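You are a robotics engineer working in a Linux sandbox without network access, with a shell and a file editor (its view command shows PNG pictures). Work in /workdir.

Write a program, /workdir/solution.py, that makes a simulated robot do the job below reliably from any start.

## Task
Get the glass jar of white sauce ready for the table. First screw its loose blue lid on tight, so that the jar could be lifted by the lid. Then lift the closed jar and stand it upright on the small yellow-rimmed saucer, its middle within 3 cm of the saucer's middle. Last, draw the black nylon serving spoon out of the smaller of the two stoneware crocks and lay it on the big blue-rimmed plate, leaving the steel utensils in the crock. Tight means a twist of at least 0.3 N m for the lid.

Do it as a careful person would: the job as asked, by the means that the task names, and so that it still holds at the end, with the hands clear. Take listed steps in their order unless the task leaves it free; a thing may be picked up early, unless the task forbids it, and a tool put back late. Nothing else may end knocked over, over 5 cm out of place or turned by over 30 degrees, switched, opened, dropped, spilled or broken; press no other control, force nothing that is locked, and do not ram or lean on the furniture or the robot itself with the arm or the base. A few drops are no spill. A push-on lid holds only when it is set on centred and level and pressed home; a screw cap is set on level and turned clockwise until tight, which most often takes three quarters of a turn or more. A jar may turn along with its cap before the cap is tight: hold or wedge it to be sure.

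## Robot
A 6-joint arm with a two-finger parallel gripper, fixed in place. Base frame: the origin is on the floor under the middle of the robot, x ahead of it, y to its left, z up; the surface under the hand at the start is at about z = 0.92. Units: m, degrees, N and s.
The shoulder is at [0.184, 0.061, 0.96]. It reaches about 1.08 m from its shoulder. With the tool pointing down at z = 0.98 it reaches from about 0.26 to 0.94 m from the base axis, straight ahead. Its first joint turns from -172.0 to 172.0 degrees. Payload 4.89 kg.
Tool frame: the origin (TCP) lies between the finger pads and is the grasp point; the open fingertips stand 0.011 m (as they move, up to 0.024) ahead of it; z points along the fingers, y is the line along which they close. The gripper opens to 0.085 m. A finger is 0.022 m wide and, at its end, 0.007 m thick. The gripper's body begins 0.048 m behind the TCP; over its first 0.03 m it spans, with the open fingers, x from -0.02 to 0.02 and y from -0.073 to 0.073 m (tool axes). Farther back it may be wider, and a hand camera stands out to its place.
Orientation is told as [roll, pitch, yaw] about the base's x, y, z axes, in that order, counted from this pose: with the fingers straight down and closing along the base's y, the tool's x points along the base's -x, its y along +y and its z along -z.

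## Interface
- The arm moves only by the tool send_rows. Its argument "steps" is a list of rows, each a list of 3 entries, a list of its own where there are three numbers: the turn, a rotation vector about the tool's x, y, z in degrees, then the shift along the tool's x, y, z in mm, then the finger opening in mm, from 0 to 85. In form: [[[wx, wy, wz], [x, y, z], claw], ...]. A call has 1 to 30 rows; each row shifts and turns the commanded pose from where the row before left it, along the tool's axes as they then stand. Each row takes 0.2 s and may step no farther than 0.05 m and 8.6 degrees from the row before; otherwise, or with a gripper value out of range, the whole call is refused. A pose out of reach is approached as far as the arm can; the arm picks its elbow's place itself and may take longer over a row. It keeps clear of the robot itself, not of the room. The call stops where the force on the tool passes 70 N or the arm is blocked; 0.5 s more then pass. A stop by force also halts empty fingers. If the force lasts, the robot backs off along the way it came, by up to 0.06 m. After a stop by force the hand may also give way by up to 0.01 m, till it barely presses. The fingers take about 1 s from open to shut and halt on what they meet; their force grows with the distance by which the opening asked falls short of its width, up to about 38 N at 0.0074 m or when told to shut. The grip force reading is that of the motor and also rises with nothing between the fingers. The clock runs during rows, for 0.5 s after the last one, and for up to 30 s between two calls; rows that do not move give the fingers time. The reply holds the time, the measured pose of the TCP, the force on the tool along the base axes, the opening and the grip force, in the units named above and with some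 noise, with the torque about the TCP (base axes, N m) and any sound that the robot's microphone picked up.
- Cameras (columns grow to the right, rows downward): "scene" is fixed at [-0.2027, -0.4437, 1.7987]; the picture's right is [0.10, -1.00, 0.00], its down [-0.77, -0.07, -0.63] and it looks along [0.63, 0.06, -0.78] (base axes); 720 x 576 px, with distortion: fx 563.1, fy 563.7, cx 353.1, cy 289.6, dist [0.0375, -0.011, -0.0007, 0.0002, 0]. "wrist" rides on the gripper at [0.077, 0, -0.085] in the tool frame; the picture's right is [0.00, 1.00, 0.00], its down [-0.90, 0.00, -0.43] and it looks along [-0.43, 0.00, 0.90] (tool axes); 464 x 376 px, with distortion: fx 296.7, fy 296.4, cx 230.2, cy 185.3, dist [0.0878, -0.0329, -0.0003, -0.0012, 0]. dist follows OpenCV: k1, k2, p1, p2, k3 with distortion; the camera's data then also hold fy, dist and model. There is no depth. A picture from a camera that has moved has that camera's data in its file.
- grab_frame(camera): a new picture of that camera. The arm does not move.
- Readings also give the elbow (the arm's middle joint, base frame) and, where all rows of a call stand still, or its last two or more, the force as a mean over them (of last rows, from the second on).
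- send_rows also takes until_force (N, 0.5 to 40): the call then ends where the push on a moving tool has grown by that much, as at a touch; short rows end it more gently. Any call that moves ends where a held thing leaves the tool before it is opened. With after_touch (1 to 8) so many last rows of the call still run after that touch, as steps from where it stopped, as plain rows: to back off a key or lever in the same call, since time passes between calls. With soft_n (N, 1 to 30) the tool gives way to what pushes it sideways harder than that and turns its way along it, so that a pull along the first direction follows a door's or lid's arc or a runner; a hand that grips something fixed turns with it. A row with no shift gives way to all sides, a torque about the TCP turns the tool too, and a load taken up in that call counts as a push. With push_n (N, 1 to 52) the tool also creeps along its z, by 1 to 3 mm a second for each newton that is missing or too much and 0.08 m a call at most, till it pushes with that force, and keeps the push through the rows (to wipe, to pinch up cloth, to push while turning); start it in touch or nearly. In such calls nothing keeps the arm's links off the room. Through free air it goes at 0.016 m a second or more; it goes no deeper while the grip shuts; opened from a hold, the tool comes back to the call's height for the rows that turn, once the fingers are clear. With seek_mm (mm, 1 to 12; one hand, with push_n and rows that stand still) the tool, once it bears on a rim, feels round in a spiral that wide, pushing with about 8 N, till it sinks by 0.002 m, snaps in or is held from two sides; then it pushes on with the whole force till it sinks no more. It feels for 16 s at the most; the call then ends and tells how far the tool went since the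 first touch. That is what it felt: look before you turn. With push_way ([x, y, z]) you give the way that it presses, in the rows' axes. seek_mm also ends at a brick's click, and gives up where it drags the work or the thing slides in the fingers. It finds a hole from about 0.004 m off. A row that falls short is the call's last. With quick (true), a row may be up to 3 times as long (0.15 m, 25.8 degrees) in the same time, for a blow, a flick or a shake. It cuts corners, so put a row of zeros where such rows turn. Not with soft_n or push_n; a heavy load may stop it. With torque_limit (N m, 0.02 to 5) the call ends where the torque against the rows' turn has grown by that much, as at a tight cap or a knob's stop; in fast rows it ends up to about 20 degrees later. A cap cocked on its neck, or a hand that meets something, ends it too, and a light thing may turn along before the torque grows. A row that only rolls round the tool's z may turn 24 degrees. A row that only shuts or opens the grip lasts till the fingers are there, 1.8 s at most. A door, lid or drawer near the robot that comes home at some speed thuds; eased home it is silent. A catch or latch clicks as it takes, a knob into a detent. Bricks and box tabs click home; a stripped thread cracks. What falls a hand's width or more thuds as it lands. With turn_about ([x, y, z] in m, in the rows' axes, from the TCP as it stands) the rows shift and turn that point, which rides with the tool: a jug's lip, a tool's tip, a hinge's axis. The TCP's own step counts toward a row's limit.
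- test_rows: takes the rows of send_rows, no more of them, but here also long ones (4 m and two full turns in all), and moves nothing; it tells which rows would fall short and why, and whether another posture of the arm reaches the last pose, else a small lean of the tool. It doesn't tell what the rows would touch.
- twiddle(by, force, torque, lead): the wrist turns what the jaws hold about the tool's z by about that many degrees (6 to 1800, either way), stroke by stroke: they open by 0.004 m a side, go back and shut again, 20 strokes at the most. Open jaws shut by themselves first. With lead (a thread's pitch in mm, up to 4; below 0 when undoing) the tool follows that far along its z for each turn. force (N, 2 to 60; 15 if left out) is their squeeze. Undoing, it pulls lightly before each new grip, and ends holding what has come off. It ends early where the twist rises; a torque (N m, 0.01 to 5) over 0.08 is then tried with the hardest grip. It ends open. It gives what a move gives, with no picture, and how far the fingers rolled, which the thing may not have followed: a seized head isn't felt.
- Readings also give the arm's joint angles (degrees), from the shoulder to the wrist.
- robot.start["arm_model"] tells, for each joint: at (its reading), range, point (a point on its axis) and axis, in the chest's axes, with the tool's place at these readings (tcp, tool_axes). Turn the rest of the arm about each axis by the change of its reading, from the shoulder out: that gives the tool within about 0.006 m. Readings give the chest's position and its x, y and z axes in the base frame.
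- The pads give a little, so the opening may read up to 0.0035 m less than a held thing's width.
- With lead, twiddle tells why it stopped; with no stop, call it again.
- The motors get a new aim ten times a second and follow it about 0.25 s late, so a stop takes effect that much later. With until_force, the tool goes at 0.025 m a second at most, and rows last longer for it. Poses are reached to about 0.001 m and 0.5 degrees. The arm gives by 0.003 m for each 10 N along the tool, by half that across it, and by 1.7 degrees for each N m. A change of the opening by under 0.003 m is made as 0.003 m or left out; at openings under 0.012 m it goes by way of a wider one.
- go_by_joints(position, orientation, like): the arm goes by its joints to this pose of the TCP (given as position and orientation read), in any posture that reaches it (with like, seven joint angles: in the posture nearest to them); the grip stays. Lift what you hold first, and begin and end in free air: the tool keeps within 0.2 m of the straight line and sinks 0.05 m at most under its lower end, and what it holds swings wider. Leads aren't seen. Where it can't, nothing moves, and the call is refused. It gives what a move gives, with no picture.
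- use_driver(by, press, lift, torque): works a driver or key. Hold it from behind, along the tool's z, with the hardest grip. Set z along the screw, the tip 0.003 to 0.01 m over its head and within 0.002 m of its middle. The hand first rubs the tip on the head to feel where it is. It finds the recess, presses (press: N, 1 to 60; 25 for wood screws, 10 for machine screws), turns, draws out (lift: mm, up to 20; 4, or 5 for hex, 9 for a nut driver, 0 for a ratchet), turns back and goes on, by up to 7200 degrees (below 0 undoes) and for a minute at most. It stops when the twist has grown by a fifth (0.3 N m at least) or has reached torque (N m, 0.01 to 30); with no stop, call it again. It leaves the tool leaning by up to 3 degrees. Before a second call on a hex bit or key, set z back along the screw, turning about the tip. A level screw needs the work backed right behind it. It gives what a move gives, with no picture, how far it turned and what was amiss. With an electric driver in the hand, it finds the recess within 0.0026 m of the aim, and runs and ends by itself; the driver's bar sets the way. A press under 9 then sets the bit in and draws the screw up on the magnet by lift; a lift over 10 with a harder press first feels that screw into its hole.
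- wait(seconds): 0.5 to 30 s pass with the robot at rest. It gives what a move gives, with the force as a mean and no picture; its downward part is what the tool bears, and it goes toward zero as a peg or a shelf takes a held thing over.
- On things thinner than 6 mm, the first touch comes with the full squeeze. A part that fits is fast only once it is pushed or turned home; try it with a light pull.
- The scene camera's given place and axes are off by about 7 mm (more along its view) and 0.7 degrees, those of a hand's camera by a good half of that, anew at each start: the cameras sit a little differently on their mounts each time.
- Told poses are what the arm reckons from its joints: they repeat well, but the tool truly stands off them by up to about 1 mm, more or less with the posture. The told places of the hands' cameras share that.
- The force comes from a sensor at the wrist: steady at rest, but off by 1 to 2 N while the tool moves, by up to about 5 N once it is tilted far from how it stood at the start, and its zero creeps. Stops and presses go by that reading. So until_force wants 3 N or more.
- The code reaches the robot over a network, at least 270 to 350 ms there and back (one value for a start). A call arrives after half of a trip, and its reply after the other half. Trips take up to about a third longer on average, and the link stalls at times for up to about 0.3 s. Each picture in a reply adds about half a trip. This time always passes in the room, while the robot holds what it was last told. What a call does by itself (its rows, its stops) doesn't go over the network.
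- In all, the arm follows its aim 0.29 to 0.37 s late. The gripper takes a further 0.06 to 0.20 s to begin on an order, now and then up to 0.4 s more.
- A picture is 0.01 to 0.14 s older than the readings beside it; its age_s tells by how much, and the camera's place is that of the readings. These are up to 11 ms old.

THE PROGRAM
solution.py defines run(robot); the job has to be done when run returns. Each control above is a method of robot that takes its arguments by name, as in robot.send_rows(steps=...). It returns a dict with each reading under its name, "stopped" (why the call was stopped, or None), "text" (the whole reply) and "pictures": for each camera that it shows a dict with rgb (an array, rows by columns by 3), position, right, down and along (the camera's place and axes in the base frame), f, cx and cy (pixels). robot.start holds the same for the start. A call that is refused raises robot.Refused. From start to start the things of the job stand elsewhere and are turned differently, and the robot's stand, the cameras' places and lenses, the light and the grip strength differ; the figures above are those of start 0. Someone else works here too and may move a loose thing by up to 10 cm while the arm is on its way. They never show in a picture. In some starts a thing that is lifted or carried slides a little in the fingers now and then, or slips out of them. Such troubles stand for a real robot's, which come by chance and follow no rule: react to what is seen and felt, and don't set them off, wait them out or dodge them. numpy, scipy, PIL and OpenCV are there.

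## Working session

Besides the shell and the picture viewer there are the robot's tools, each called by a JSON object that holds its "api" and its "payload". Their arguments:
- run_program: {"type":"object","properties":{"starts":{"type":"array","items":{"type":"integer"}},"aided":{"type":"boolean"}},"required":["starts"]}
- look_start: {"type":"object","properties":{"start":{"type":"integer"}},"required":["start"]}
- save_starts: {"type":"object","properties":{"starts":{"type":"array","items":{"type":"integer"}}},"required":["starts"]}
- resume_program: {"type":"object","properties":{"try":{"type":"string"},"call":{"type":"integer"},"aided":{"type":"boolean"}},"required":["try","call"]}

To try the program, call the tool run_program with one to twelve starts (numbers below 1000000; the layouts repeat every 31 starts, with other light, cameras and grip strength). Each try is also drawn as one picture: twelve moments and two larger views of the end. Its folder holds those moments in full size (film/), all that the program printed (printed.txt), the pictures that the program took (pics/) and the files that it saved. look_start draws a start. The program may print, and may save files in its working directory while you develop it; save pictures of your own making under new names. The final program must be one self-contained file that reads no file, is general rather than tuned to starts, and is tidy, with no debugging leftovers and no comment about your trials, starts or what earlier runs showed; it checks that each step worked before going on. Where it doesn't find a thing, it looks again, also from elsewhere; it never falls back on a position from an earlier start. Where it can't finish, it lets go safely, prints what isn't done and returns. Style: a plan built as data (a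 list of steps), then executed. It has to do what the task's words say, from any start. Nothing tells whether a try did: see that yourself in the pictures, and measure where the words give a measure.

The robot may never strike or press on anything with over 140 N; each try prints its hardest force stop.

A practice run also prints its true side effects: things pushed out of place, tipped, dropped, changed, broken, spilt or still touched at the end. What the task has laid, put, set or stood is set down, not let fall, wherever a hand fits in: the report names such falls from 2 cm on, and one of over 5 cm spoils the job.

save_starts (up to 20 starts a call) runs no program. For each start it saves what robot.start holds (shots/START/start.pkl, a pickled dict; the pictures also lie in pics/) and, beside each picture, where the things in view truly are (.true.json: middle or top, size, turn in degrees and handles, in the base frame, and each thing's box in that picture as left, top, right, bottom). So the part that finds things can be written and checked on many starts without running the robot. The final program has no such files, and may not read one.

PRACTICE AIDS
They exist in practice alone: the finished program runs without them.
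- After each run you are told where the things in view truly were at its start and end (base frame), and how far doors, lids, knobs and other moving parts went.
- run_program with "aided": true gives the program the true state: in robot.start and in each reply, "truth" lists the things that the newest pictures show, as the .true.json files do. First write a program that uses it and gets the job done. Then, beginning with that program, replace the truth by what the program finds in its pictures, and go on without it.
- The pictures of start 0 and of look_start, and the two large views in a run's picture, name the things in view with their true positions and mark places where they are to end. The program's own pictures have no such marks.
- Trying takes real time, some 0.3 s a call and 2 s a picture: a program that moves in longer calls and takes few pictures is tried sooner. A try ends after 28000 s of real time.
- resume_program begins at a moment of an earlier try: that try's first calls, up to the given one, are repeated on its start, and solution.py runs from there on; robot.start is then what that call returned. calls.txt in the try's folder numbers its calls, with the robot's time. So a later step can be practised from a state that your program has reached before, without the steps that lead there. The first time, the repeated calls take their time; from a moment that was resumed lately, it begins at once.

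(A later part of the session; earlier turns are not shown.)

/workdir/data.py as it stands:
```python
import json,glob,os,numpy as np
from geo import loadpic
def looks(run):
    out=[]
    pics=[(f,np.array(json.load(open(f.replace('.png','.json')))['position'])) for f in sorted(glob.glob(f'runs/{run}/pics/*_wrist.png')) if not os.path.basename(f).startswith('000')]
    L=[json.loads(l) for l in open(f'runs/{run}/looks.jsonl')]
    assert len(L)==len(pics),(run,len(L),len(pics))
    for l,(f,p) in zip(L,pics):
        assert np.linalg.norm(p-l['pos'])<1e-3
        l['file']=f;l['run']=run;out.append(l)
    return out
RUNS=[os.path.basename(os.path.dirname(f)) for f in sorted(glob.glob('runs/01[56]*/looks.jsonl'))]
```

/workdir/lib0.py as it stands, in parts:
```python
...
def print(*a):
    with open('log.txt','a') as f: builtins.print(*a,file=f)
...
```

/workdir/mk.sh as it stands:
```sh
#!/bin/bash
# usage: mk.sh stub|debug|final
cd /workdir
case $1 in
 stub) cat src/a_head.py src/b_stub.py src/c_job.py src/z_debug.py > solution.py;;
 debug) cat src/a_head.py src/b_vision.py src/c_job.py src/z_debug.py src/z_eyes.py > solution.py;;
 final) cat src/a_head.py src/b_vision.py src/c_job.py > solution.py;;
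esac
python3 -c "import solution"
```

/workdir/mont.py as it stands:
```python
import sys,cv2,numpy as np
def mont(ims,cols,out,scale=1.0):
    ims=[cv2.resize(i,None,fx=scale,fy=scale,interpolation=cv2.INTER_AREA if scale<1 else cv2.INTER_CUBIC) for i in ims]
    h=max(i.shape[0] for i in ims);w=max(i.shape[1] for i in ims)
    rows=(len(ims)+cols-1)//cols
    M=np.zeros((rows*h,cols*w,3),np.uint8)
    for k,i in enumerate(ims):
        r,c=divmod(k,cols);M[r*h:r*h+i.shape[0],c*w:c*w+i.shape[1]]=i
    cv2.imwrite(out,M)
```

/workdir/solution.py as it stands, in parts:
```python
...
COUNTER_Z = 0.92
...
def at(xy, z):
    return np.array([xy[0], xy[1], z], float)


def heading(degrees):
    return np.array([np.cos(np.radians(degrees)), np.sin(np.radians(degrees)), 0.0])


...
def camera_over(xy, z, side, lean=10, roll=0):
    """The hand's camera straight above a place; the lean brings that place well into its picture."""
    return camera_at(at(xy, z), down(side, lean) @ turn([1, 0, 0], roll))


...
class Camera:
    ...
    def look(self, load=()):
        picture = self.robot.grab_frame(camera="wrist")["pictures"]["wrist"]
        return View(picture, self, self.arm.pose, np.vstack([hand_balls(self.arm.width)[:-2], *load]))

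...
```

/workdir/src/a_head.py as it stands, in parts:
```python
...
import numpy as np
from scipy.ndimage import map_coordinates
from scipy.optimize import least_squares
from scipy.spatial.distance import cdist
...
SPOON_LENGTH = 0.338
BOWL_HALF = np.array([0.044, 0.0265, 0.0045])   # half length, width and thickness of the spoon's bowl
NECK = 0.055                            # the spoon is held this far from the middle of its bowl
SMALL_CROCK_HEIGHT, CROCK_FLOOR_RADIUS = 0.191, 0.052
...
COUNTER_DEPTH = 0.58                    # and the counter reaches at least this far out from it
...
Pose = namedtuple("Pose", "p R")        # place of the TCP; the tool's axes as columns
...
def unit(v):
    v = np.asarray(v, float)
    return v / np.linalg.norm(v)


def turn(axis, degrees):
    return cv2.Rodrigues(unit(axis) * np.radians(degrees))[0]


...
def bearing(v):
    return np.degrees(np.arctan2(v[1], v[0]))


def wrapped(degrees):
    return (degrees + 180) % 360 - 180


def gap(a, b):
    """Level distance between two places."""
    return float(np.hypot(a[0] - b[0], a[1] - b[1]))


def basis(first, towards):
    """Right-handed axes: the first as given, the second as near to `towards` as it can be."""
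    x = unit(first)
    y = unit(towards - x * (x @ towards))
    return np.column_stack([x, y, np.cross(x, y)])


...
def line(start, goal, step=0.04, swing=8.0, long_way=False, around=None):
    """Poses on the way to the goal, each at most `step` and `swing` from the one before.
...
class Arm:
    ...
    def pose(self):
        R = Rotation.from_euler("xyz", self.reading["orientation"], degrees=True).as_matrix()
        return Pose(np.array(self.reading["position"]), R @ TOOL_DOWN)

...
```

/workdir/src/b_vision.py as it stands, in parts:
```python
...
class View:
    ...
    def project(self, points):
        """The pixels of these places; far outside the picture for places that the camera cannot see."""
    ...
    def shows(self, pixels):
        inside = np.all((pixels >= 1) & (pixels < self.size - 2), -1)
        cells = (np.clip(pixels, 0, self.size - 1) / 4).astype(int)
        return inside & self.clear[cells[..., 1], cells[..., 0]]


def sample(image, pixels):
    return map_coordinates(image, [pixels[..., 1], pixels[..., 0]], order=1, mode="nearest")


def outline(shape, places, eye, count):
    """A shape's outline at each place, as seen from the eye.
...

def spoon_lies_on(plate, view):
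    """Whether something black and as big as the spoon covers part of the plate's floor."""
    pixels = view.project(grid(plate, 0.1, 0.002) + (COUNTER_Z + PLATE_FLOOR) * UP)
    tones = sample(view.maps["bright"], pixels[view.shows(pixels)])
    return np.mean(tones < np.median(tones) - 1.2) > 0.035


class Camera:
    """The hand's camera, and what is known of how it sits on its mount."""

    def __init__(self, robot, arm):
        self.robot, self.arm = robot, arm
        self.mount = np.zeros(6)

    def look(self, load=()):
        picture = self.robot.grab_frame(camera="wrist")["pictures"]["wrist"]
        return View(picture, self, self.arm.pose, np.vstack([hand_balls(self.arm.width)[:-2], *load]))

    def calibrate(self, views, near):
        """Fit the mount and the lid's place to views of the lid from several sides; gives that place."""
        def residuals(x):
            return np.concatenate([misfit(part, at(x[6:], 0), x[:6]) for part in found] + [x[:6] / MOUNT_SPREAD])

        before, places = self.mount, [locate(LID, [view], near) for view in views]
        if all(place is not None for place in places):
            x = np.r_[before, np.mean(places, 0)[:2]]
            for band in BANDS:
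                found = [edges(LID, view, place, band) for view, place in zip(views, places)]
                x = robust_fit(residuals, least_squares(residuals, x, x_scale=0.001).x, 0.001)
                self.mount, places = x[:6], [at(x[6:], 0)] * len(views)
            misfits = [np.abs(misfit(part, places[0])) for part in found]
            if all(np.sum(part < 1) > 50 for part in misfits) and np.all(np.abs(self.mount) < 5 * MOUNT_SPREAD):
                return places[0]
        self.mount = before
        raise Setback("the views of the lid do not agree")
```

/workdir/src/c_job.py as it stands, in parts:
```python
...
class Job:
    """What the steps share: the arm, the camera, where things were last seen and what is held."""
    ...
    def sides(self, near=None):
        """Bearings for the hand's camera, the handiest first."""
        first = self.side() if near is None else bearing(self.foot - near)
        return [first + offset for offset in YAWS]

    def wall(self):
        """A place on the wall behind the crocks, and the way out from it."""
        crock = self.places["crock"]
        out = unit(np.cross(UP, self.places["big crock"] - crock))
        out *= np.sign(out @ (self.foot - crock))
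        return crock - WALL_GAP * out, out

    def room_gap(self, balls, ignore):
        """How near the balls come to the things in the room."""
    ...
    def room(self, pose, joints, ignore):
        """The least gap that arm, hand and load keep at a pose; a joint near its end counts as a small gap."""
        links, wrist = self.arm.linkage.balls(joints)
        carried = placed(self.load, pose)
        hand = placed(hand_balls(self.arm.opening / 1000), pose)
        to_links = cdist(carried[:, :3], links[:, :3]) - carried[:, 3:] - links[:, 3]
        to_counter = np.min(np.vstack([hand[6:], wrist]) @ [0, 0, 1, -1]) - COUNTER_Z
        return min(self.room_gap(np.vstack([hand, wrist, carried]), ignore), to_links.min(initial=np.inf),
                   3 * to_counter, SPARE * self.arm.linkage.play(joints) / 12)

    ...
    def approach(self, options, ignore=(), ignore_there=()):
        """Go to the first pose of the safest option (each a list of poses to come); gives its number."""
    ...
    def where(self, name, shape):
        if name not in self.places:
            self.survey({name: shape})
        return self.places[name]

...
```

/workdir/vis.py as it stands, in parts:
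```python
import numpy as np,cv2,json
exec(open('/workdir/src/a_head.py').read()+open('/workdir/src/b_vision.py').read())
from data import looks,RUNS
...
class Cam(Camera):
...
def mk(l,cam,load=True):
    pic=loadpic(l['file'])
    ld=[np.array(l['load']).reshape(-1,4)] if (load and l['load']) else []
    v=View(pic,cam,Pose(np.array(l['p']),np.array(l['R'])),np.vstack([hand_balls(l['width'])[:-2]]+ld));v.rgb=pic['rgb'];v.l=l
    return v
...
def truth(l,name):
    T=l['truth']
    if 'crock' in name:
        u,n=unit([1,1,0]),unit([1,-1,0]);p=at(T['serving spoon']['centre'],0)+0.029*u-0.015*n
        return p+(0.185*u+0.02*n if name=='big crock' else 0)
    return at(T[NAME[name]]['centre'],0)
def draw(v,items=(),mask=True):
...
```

```bash
cd /workdir && python3 - <<'E'
s=open('src/c_job.py').read()
s=s.replace("return min(self.room_gap(np.vstack([hand, wrist, carried]), ignore), to_links.min(initial=np.inf),","return min(self.room_gap(np.vstack([hand, wrist, links, carried]), ignore), to_links.min(initial=np.inf),")
open('src/c_job.py','w').write(s)
E
./mk.sh debug; cat >> solution.py <<'E'

def run(robot):
    r=robot.grab_frame(camera='scene');w=robot.wait(seconds=0.5)
    st=dict(robot.start);st.update(w);st['pictures']=r['pictures'];st['truth']=r.get('truth',[]);robot.start=st
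    job=Job(robot)
    job.places={'crock':at((0.694,-0.667),0),'big crock':at((0.84,-0.55),0),'jar':at((0.231,-0.539),0),'saucer':at((0.231,-0.539),0),'plate':at((0.669,-0.208),0)}
    sp=at((0.66,-0.49),0)
    for z,short,lean in ((0.47,0.33,-7),(0.40,0.12,-5),(0.30,0.1,0),(0.22,0.05,0)):
      for off in (0,60):
        with suppress(Setback):
            job.approach([[camera_over(sp+short*heading(side+off),COUNTER_Z+z,side+off,lean)] for side in job.sides(sp)])
            job.camera.look()
    robot.grab_frame(camera='scene')
E
```

```text
(no output)
```

{"api": "resume_program", "payload": {"try": "023_start32", "call": 280, "aided": true}}

```text
start 32: the program ran to its end; ended at 502 s after 29 calls; force stops 0; side effects: nylon spoon was dropped, not set down; serving spoon was let fall 18 cm into its place; picture: runs/024_start32/film.png
truly, at the start (base frame, m): jar of pasta sauce middle [0.487, -0.445, 0.999], turned 16.0 degrees; saucer middle [0.231, -0.539, 0.929], turned -92.0 degrees; serving spoon middle [0.685, -0.696, 1.077], turned -130.0 degrees; dinner plate middle [0.669, -0.208, 0.932], turned 135.0 degrees; lid middle [0.351, -0.356, 0.927], turned 135.0 degrees
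truly, at the end (base frame, m): jar of pasta sauce middle [0.229, -0.541, 1.006], turned -115.0 degrees; saucer middle [0.231, -0.539, 0.929], turned -92.0 degrees; serving spoon middle [0.614, -0.321, 0.924], turned -21.0 degrees; dinner plate middle [0.669, -0.208, 0.932], turned 135.0 degrees; slotted turner middle [0.671, -0.647, 1.074], turned 116.0 degrees; serving spoon middle [0.718, -0.656, 1.063], turned -1.0 degrees; small stoneware crock middle [0.694, -0.666, 1.016], turned 135.0 degrees; slotted turner middle [0.814, -0.583, 1.092], turned -149.0 degrees; big stoneware crock middle [0.84, -0.55, 1.023], turned 135.0 degrees; spatula middle [0.855, -0.52, 1.069], turned 29.0 degrees
```

```bash
cd /workdir && cat runs/024_start32/printed.txt; ls runs/024_start32/pics | grep png | tr '\n' ' '; python3 - <<'E'
import cv2,glob,numpy as np
from mont import mont
fs=sorted(glob.glob('runs/024_start32/pics/*_wrist.png'))[-8:]
ims=[cv2.imread(f) for f in fs]
s=cv2.imread(sorted(glob.glob('runs/024_start32/pics/*_scene.png'))[-1]);ims.append(cv2.resize(s,(464,376)))
mont([(255*(i/255.)**0.7).astype(np.uint8) for i in ims],3,'v/a.png')
E
```

```text
325_scene.png 329_wrist.png 332_wrist.png 335_wrist.png 339_wrist.png 342_wrist.png 346_wrist.png 350_wrist.png 353_wrist.png 354_scene.png 
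```

View /workdir/v/a.png

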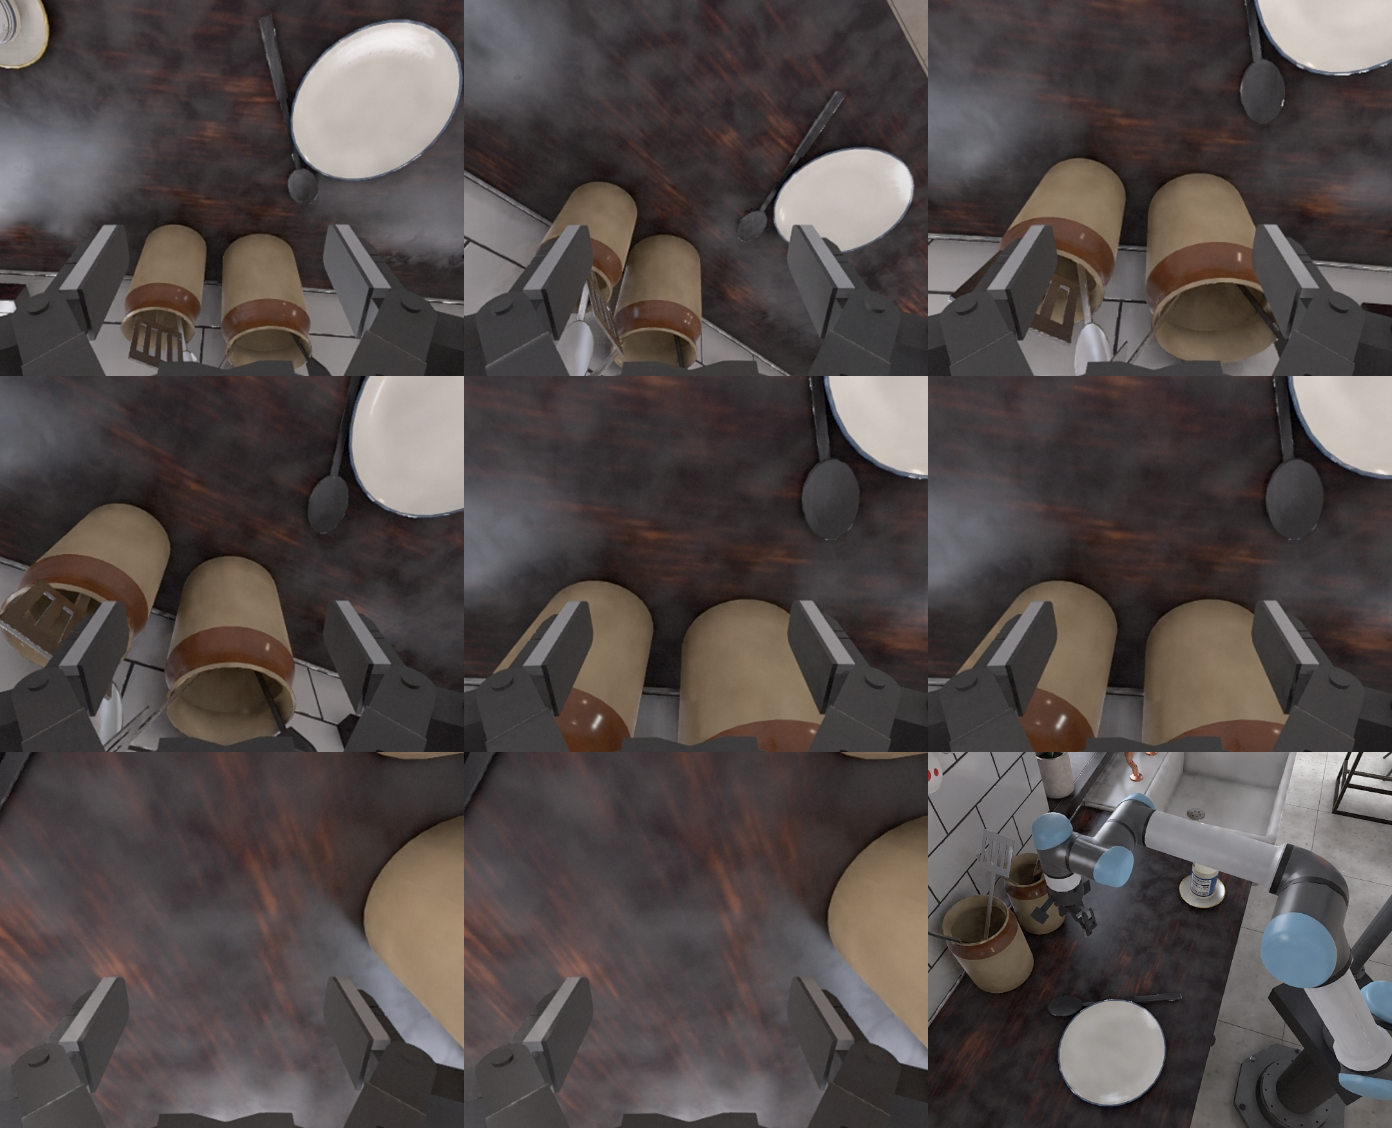

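```bash
cd /workdir && cat > t14.py <<'E'
from vis import *
ims=[]
def rect(v,c,yaw,z):
    a=heading(yaw);b=heading(yaw+90)
    X,Y=np.meshgrid(np.arange(-0.2,0.2,0.0004),np.arange(-0.04,0.04,0.0004))
    px=v.project(at(c,z)+X[...,None]*a+Y[...,None]*b).astype(np.float32)
    im=cv2.remap(v.rgb[:,:,::-1].copy(),px[...,0],px[...,1],cv2.INTER_CUBIC)
    im=(255*(im/255.)**0.6).astype(np.uint8)
    for x in range(0,1000,50): im[:8,x]=(0,0,255)
    for y in range(0,200,25): im[y,:8]=(0,0,255)
    return im
L=looks('024_start32');cam=Cam();cam.mount=np.r_[np.array([0.2,3.3,-10.4])/1000,np.radians([-0.38,0.55,0.31])]
for l in L[:2]:
    t=l['truth']['serving spoon'];print(t)
    ims.append(rect(mk(l,cam),t['centre'],t['yaw'],0.926))
for run in ('022_start33','022_start36','022_start41'):
    l=looks(run)[-1];cam=Cam();cam.mount=np.array(l['mount']);t=l['truth']['serving spoon'];print(t['centre'],t['yaw'],t['size'])
    ims.append(rect(mk(l,cam),t['centre'],t['yaw'],t['centre'][2]))
cv2.imwrite('v/a.png',np.vstack(ims))
E
python3 t14.py
```

```text
{'name': 'serving spoon', 'centre': [0.614, -0.321, 0.924], 'size': [0.338, 0.053, 0.009], 'yaw': -21.0, 'tilt': 0, 'foot_top_z': [0.92, 0.929], 'handles': [[0.512, -0.282, 0.925]]}
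{'name': 'serving spoon', 'centre': [0.614, -0.321, 0.924], 'size': [0.338, 0.053, 0.009], 'yaw': -21.0, 'tilt': 0, 'foot_top_z': [0.92, 0.929], 'handles': [[0.512, -0.282, 0.925]]}
[0.486, -0.225, 0.948] -24.0 [0.338, 0.053, 0.009]
[0.566, -0.245, 0.948] -31.0 [0.338, 0.053, 0.009]
[0.514, -0.35, 0.948] -53.0 [0.338, 0.053, 0.009]
```

View /workdir/v/a.png

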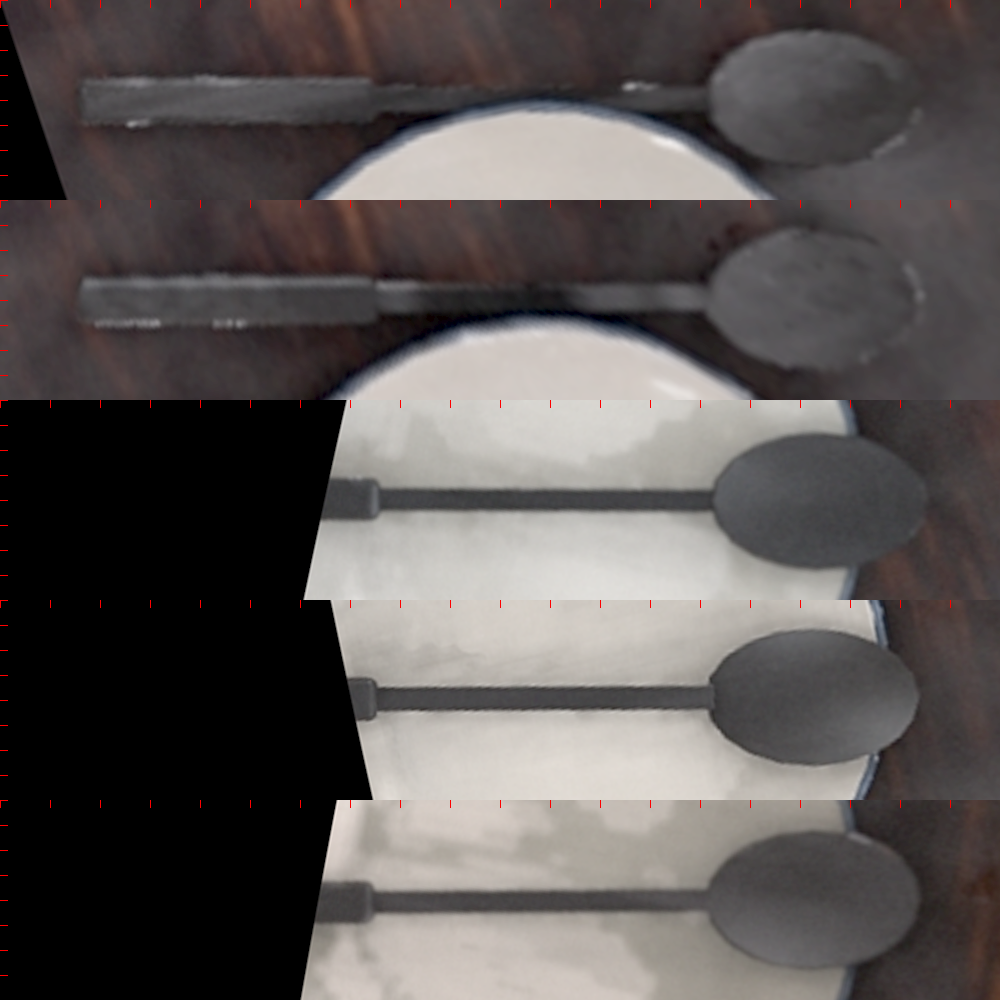

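```bash
cd /workdir && python3 - <<'E'
s=open('src/a_head.py').read()
s=s.replace('''from scipy.ndimage import map_coordinates
''','''from scipy.fft import fft2, ifft2
from scipy.ndimage import map_coordinates
''')
s=s.replace('''NECK = 0.055 ''','''SHAFT_END, SHAFT_HALF, GRIP_HALF = 0.177, 0.0045, 0.0085        # its handle widens this far from the bowl
NECK = 0.055 ''')
open('src/a_head.py','w').write(s)
s=open('src/b_vision.py').read()
a=s.index('def spoon_lies_on(');b=s.index('class Camera:')
s=s[:a]+'''def edge_field(image, faint):
    """Where an image has sharp edges and which way they run, whichever side of them is the lighter."""
    along_rows, along_columns = np.gradient(image)
    slope = along_columns + 1j * along_rows
    return (slope ** 2 / (np.abs(slope) ** 2 + faint ** 2)).astype(np.complex64)


def find_lying_spoon(view, near, heights):
    """The spoon where it lies flat near a place, told from the dark counter by its sharp outline.

    The picture is straightened as if seen from above, and the outline tried at every place and turn.
    """
    cells = np.stack(np.meshgrid(*[0.002 * np.arange(-192, 192)] * 2, [0.0]), -1)[:, :, 0]
    fields = []
    for z in heights:
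        pixels = view.project(at(near, COUNTER_Z + z) + cells)
        fields.append(fft2(view.shows(pixels) * edge_field(sample(view.maps["bright"], pixels), 0.04)))
    best, spoon, to_bowl = LYING_LIKELY, None, SPOON_LENGTH / 2 - BOWL_HALF[0]
    for angle in range(0, 360, 2):
        axes = basis(heading(angle), heading(angle + 90))
        along, across = cells @ axes[:, 0] - to_bowl, np.abs(cells @ axes[:, 1])
        body = (np.hypot(along / BOWL_HALF[0], across / BOWL_HALF[1]) < 1) | (
            (np.abs(along + to_bowl + 0.02) < SPOON_LENGTH / 2 - 0.02)
            & (across < np.where(along < -SHAFT_END, GRIP_HALF, SHAFT_HALF)))
        stencil = edge_field(cv2.GaussianBlur(body.astype(np.float32), (0, 0), 0.6), 0.2)
        scores = ifft2(fields * fft2(np.fft.ifftshift(stencil)).conj()).real / np.abs(stencil).sum()
        level, row, column = np.unravel_index(np.argmax(scores), scores.shape)
        if scores.max() > best:
            middle = at(near, COUNTER_Z + heights[level]) + cells[row, column]
            best, spoon = scores.max(), Pose(middle + to_bowl * axes[:, 0], axes)
    _best.append(best)
    return spoon


'''+s[b:]
s=s.replace('''BANDS = ''','''LYING_LIKELY = 0.0                      # and so does the lying spoon, whose edges are faint
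_best=[]
BANDS = ''')
open('src/b_vision.py','w').write(s)
E
cat > t15.py <<'E'
from vis import *
import time
def hit(v):
    P=v.pose();return P.p+P.R[:,2]*(COUNTER_Z-P.p[2])/P.R[2,2]
def test(l,cam):
    v=mk(l,cam);t=l['truth']['serving spoon'];t0=time.time()
    s=find_lying_spoon(v,hit(v),(0.006,0.028));m=s.p-0.125*s.R[:,0]
    print(l['run'],l['stack'][0],'%.2f'%_best[-1],(1000*(m-t['centre'])).round(),round(wrapped(bearing(s.R[:,0])-t['yaw'])),'%.1fs'%(time.time()-t0))
from vis import _best
cam=Cam();cam.mount=np.r_[np.array([0.2,3.3,-10.4])/1000,np.radians([-0.38,0.55,0.31])]
for l in looks('024_start32'): test(l,cam)
for run in ('022_start33','022_start36','022_start41'):
    L=looks(run);cam=Cam();cam.mount=np.array(L[-1]['mount'])
    for l in L[-1:]+L[:4]: test(l,cam)
E
python3 t15.py
```

```text
024_start32 run 0.58 [-0. -2.  2.] -1 1.0s
024_start32 run 0.64 [ 3. -1.  2.] -1 1.0s
024_start32 run 0.52 [ 330. -501.    2.] 153 1.0s
024_start32 run 0.48 [ 287. -366.   24.] -17 1.0s
024_start32 run 0.42 [ 244. -347.    2.] -23 1.0s
024_start32 run 0.41 [ 240. -351.    2.] -25 1.0s
024_start32 run 0.37 [ -19. -245.    2.] -115 1.0s
024_start32 run 0.37 [  -1. -229.    2.] -117 1.0s
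022_start33 sight 0.57 [ 2. -1.  0.] 0 1.0s
022_start33 survey 0.55 [-147.  672. -151.] 176 1.0s
022_start33 survey 0.48 [-558.  241. -151.] -6 1.0s
022_start33 survey 0.65 [-606.  -58. -129.] 86 0.9s
022_start33 survey 0.59 [-361. -304. -151.] 84 0.9s
022_start36 sight 0.54 [ 0. -0.  0.] -1 0.9s
022_start36 survey 0.50 [-478.  355. -129.] -4 0.9s
022_start36 survey 0.59 [-598.  227. -151.] -4 0.9s
022_start36 survey 0.64 [-622.  -55. -151.] 86 0.9s
022_start36 survey 0.66 [-495. -140. -129.] -94 0.9s
022_start41 sight 0.59 [0. 1. 0.] -1 0.9s
022_start41 survey 0.54 [-116.  704. -151.] 176 0.9s
022_start41 survey 0.55 [-513.  302. -129.] -8 0.9s
022_start41 survey 0.64 [-617.  -49. -151.] 88 0.9s
022_start41 survey 0.64 [-491. -137. -129.] -94 0.9s
```

```bash
cd /workdir && python3 - <<'E'
s=open('src/b_vision.py').read()
a=s.index('def find_lying_spoon(');b=s.index('class Camera:')
s=s[:a]+'''def find_lying_spoon(view, near, wall):
    """The spoon where it lies on the counter or on a dish, told from the dark wood by its sharp outline.

    The picture is straightened as if seen from above; bowl and handle are tried at every place and turn.
    """
    cells = np.stack(np.meshgrid(*[0.002 * np.arange(-192, 192)] * 2, [0.0]), -1)[:, :, 0]
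    on_counter = np.abs((near + cells - wall[0]) @ wall[1] - COUNTER_DEPTH / 2) < COUNTER_DEPTH / 2
    heights = COUNTER_Z + np.array([0.006, 0.028])
    pixels = [view.project(at(near, z) + cells) for z in heights]
    fields = fft2([on_counter * view.shows(part) * edge_field(sample(view.maps["bright"], part), _F[0])
                   for part in pixels])
    best, spoon, to_bowl = LYING_LIKELY, None, SPOON_LENGTH / 2 - BOWL_HALF[0]
    for angle in range(0, 360, 2):
        axes = basis(heading(angle), heading(angle + 90))
        along, across = cells @ axes[:, 0] - to_bowl, np.abs(cells @ axes[:, 1])
        bowl = np.hypot(along / BOWL_HALF[0], across / BOWL_HALF[1]) < 1
        handle = ((along < -BOWL_HALF[0]) & (along > BOWL_HALF[0] - SPOON_LENGTH)
                  & (across < np.where(along < -SHAFT_END, GRIP_HALF, SHAFT_HALF)))
        stencils = [edge_field(cv2.GaussianBlur(np.float32(part), (0, 0), 0.6), 0.2) for part in (bowl, handle)]
        scores = np.min([ifft2(fields * fft2(np.fft.ifftshift(stencil)).conj()).real / np.abs(stencil).sum()
                         for stencil in stencils], 0)
        if scores.max() > best:
            level, row, column = np.unravel_index(np.argmax(scores), scores.shape)
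            middle = at(near, heights[level]) + cells[row, column]
            best, spoon = scores.max(), Pose(middle + to_bowl * axes[:, 0], axes)
    _best.append(best)
    return spoon


'''+s[b:]
s=s.replace("_best=[]","_best=[];_F=[0.04]")
open('src/b_vision.py','w').write(s)
E
cat > t15.py <<'E'
from vis import *
import time
def hit(v):
    P=v.pose();return at(P.p+P.R[:,2]*(COUNTER_Z-P.p[2])/P.R[2,2],0)
def test(l,cam,wall):
    v=mk(l,cam);t=l['truth']['serving spoon'];o=[]
    for f in (0.02,0.04,0.08):
        _F[0]=f
        s=find_lying_spoon(v,hit(v),wall);m=s.p-0.125*s.R[:,0]
        o.append('%.2f %4.0f %4d'%(_best[-1],1000*gap(m,t['centre']),round(wrapped(bearing(s.R[:,0])-t['yaw']))))
    print(l['run'],l['stack'][0],' | '.join(o))
from vis import _best,_F
out=unit([-1,1,0])
cam=Cam();cam.mount=np.r_[np.array([0.2,3.3,-10.4])/1000,np.radians([-0.38,0.55,0.31])]
for l in looks('024_start32')[:7]: test(l,cam,(at((0.694,-0.667),0)-0.085*out,out))
for run in ('022_start33','022_start36','022_start41'):
    L=looks(run);cam=Cam();cam.mount=np.array(L[-1]['mount'])
    for l in L[-1:]+L[:4]: test(l,cam,(truth(L[0],'crock')-0.085*out,out))
E
time python3 t15.py
```

```text
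024_start32 run 0.57    2   -1 | 0.55    2   -1 | 0.50    2   -1
024_start32 run 0.58    5   -1 | 0.54    3   -1 | 0.47    3   -1
024_start32 run 0.41  256 -109 | 0.36  256 -109 | 0.28  317 -123
024_start32 run 0.39  248 -103 | 0.34  239 -103 | 0.29    7   -3
024_start32 run 0.34  202   63 | 0.31  202   63 | 0.25  202   63
024_start32 run 0.35  237   65 | 0.31  213   49 | 0.25  212   49
024_start32 run 0.36  234 -133 | 0.30  184 -103 | 0.22  229   65
022_start33 sight 0.55    9    0 | 0.53    2    0 | 0.52    2    0
022_start33 survey 0.40  344 -176 | 0.36  344 -176 | 0.30  344 -176
022_start33 survey 0.49  271 -144 | 0.44  272 -144 | 0.33  587  170
022_start33 survey 0.38  648   72 | 0.34  567    2 | 0.29  588  168
022_start33 survey 0.48  480  -96 | 0.42  480  -96 | 0.31  556   80
022_start36 sight 0.49    8   -1 | 0.49    8   -1 | 0.47    8   -1
022_start36 survey 0.38  320  -26 | 0.34  320  -26 | 0.29  314  -30
022_start36 survey 0.49  237   50 | 0.45  550  172 | 0.39  550  172
022_start36 survey 0.46  534  172 | 0.44  550  172 | 0.38  537  172
022_start36 survey 0.50  545   80 | 0.44  527   80 | 0.35  524   78
022_start41 sight 0.52    1   -1 | 0.52    1   -1 | 0.51    1   -1
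022_start41 survey 0.49  465  -52 | 0.42  465  -52 | 0.28  464  -52
022_start41 survey 0.42  219 -174 | 0.39  219 -174 | 0.31  219 -174
022_start41 survey 0.43  620   88 | 0.41  620   88 | 0.37  617   86
022_start41 survey 0.51  296 -144 | 0.46  603  -98 | 0.39  603  -98
real	1m50.225s
user	1m49.567s
sys	0m0.528s
```

```bash
cd /workdir && python3 - <<'E'
s=open('src/b_vision.py').read()
s=s.replace('''        scores = np.min([ifft2(fields * fft2(np.fft.ifftshift(stencil)).conj()).real / np.abs(stencil).sum()
                         for stencil in stencils], 0)
''','''        scores = np.min([ifft2(fields * fft2(np.fft.ifftshift(stencil)).conj()).real / np.abs(stencil).sum()
                         for stencil in stencils], 0)
''')
s=s.replace('''    fields = fft2([on_counter * view.shows(part) * edge_field(sample(view.maps["bright"], part), _F[0])
                   for part in pixels])
''','''    fields = np.array([on_counter * view.shows(part) * edge_field(sample(view.maps["bright"], part), _F[0])
                       for part in pixels])
    fields = fft2(fields - gaussian_filter(fields, (0, _F[1], _F[1])))
''').replace("_F=[0.04]","_F=[0.04,5]")
open('src/b_vision.py','w').write(s)
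s=open('src/a_head.py').read()
s=s.replace("import map_coordinates","import gaussian_filter, map_coordinates")
open('src/a_head.py','w').write(s)
s=open('t15.py').read()
s=s.replace('''    for f in (0.02,0.04,0.08):
        _F[0]=f
''','''    for f in ((0.04,5),(0.08,5),(0.06,3)):
        _F[:]=f
''').replace('''    print(l['run']''','''    im=draw(v);q=v.project(np.array([s.p,s.p-0.295*s.R[:,0]])).astype(int);cv2.line(im,tuple(map(int,q[0])),tuple(map(int,q[1])),(0,0,255),1);cv2.circle(im,tuple(map(int,q[0])),5,(0,255,255),1);ims.append(im)
    print(l['run']''').replace("out=unit","ims=[]\nout=unit").replace("('022_start33','022_start36','022_start41')","('022_start36','022_start41')").replace("[:7]","[:6]")+"mont(ims,4,'v/a.png',0.75)\n"
open('t15.py','w').write(s)
E
time python3 t15.py
```

```text
024_start32 run 0.24    4   -1 | 0.25    2   -1 | 0.18    2   -1
024_start32 run 0.27    3   -1 | 0.27    1   -1 | 0.21    3   -1
024_start32 run 0.14  315 -121 | 0.11  167 -125 | 0.10  191 -115
024_start32 run 0.14  393  131 | 0.13  393  131 | 0.10  211   69
024_start32 run 0.14  146   67 | 0.12  353  151 | 0.10  190 -115
024_start32 run 0.13  353  151 | 0.12  363  149 | 0.09  245 -117
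022_start36 sight 0.21    3   -1 | 0.24    3   -1 | 0.18    3   -1
022_start36 survey 0.16  431   40 | 0.12   88  -98 | 0.10  544  174
022_start36 survey 0.15  459  -10 | 0.13  189   70 | 0.11  539  172
022_start36 survey 0.14  534  172 | 0.14  534  172 | 0.11  534  172
022_start36 survey 0.17  545  -92 | 0.15  547  -92 | 0.11  535  -94
022_start41 sight 0.23    1   -1 | 0.25    1   -1 | 0.18    1   -1
022_start41 survey 0.17  255   -2 | 0.13  250   -8 | 0.10  523  178
022_start41 survey 0.17  463    0 | 0.14  308 -110 | 0.10  473   -2
022_start41 survey 0.17  214   82 | 0.15  263 -108 | 0.11  617   86
022_start41 survey 0.17   98  -90 | 0.15  210   68 | 0.11   98  -90
real	1m15.477s
user	1m15.231s
sys	0m0.396s
```

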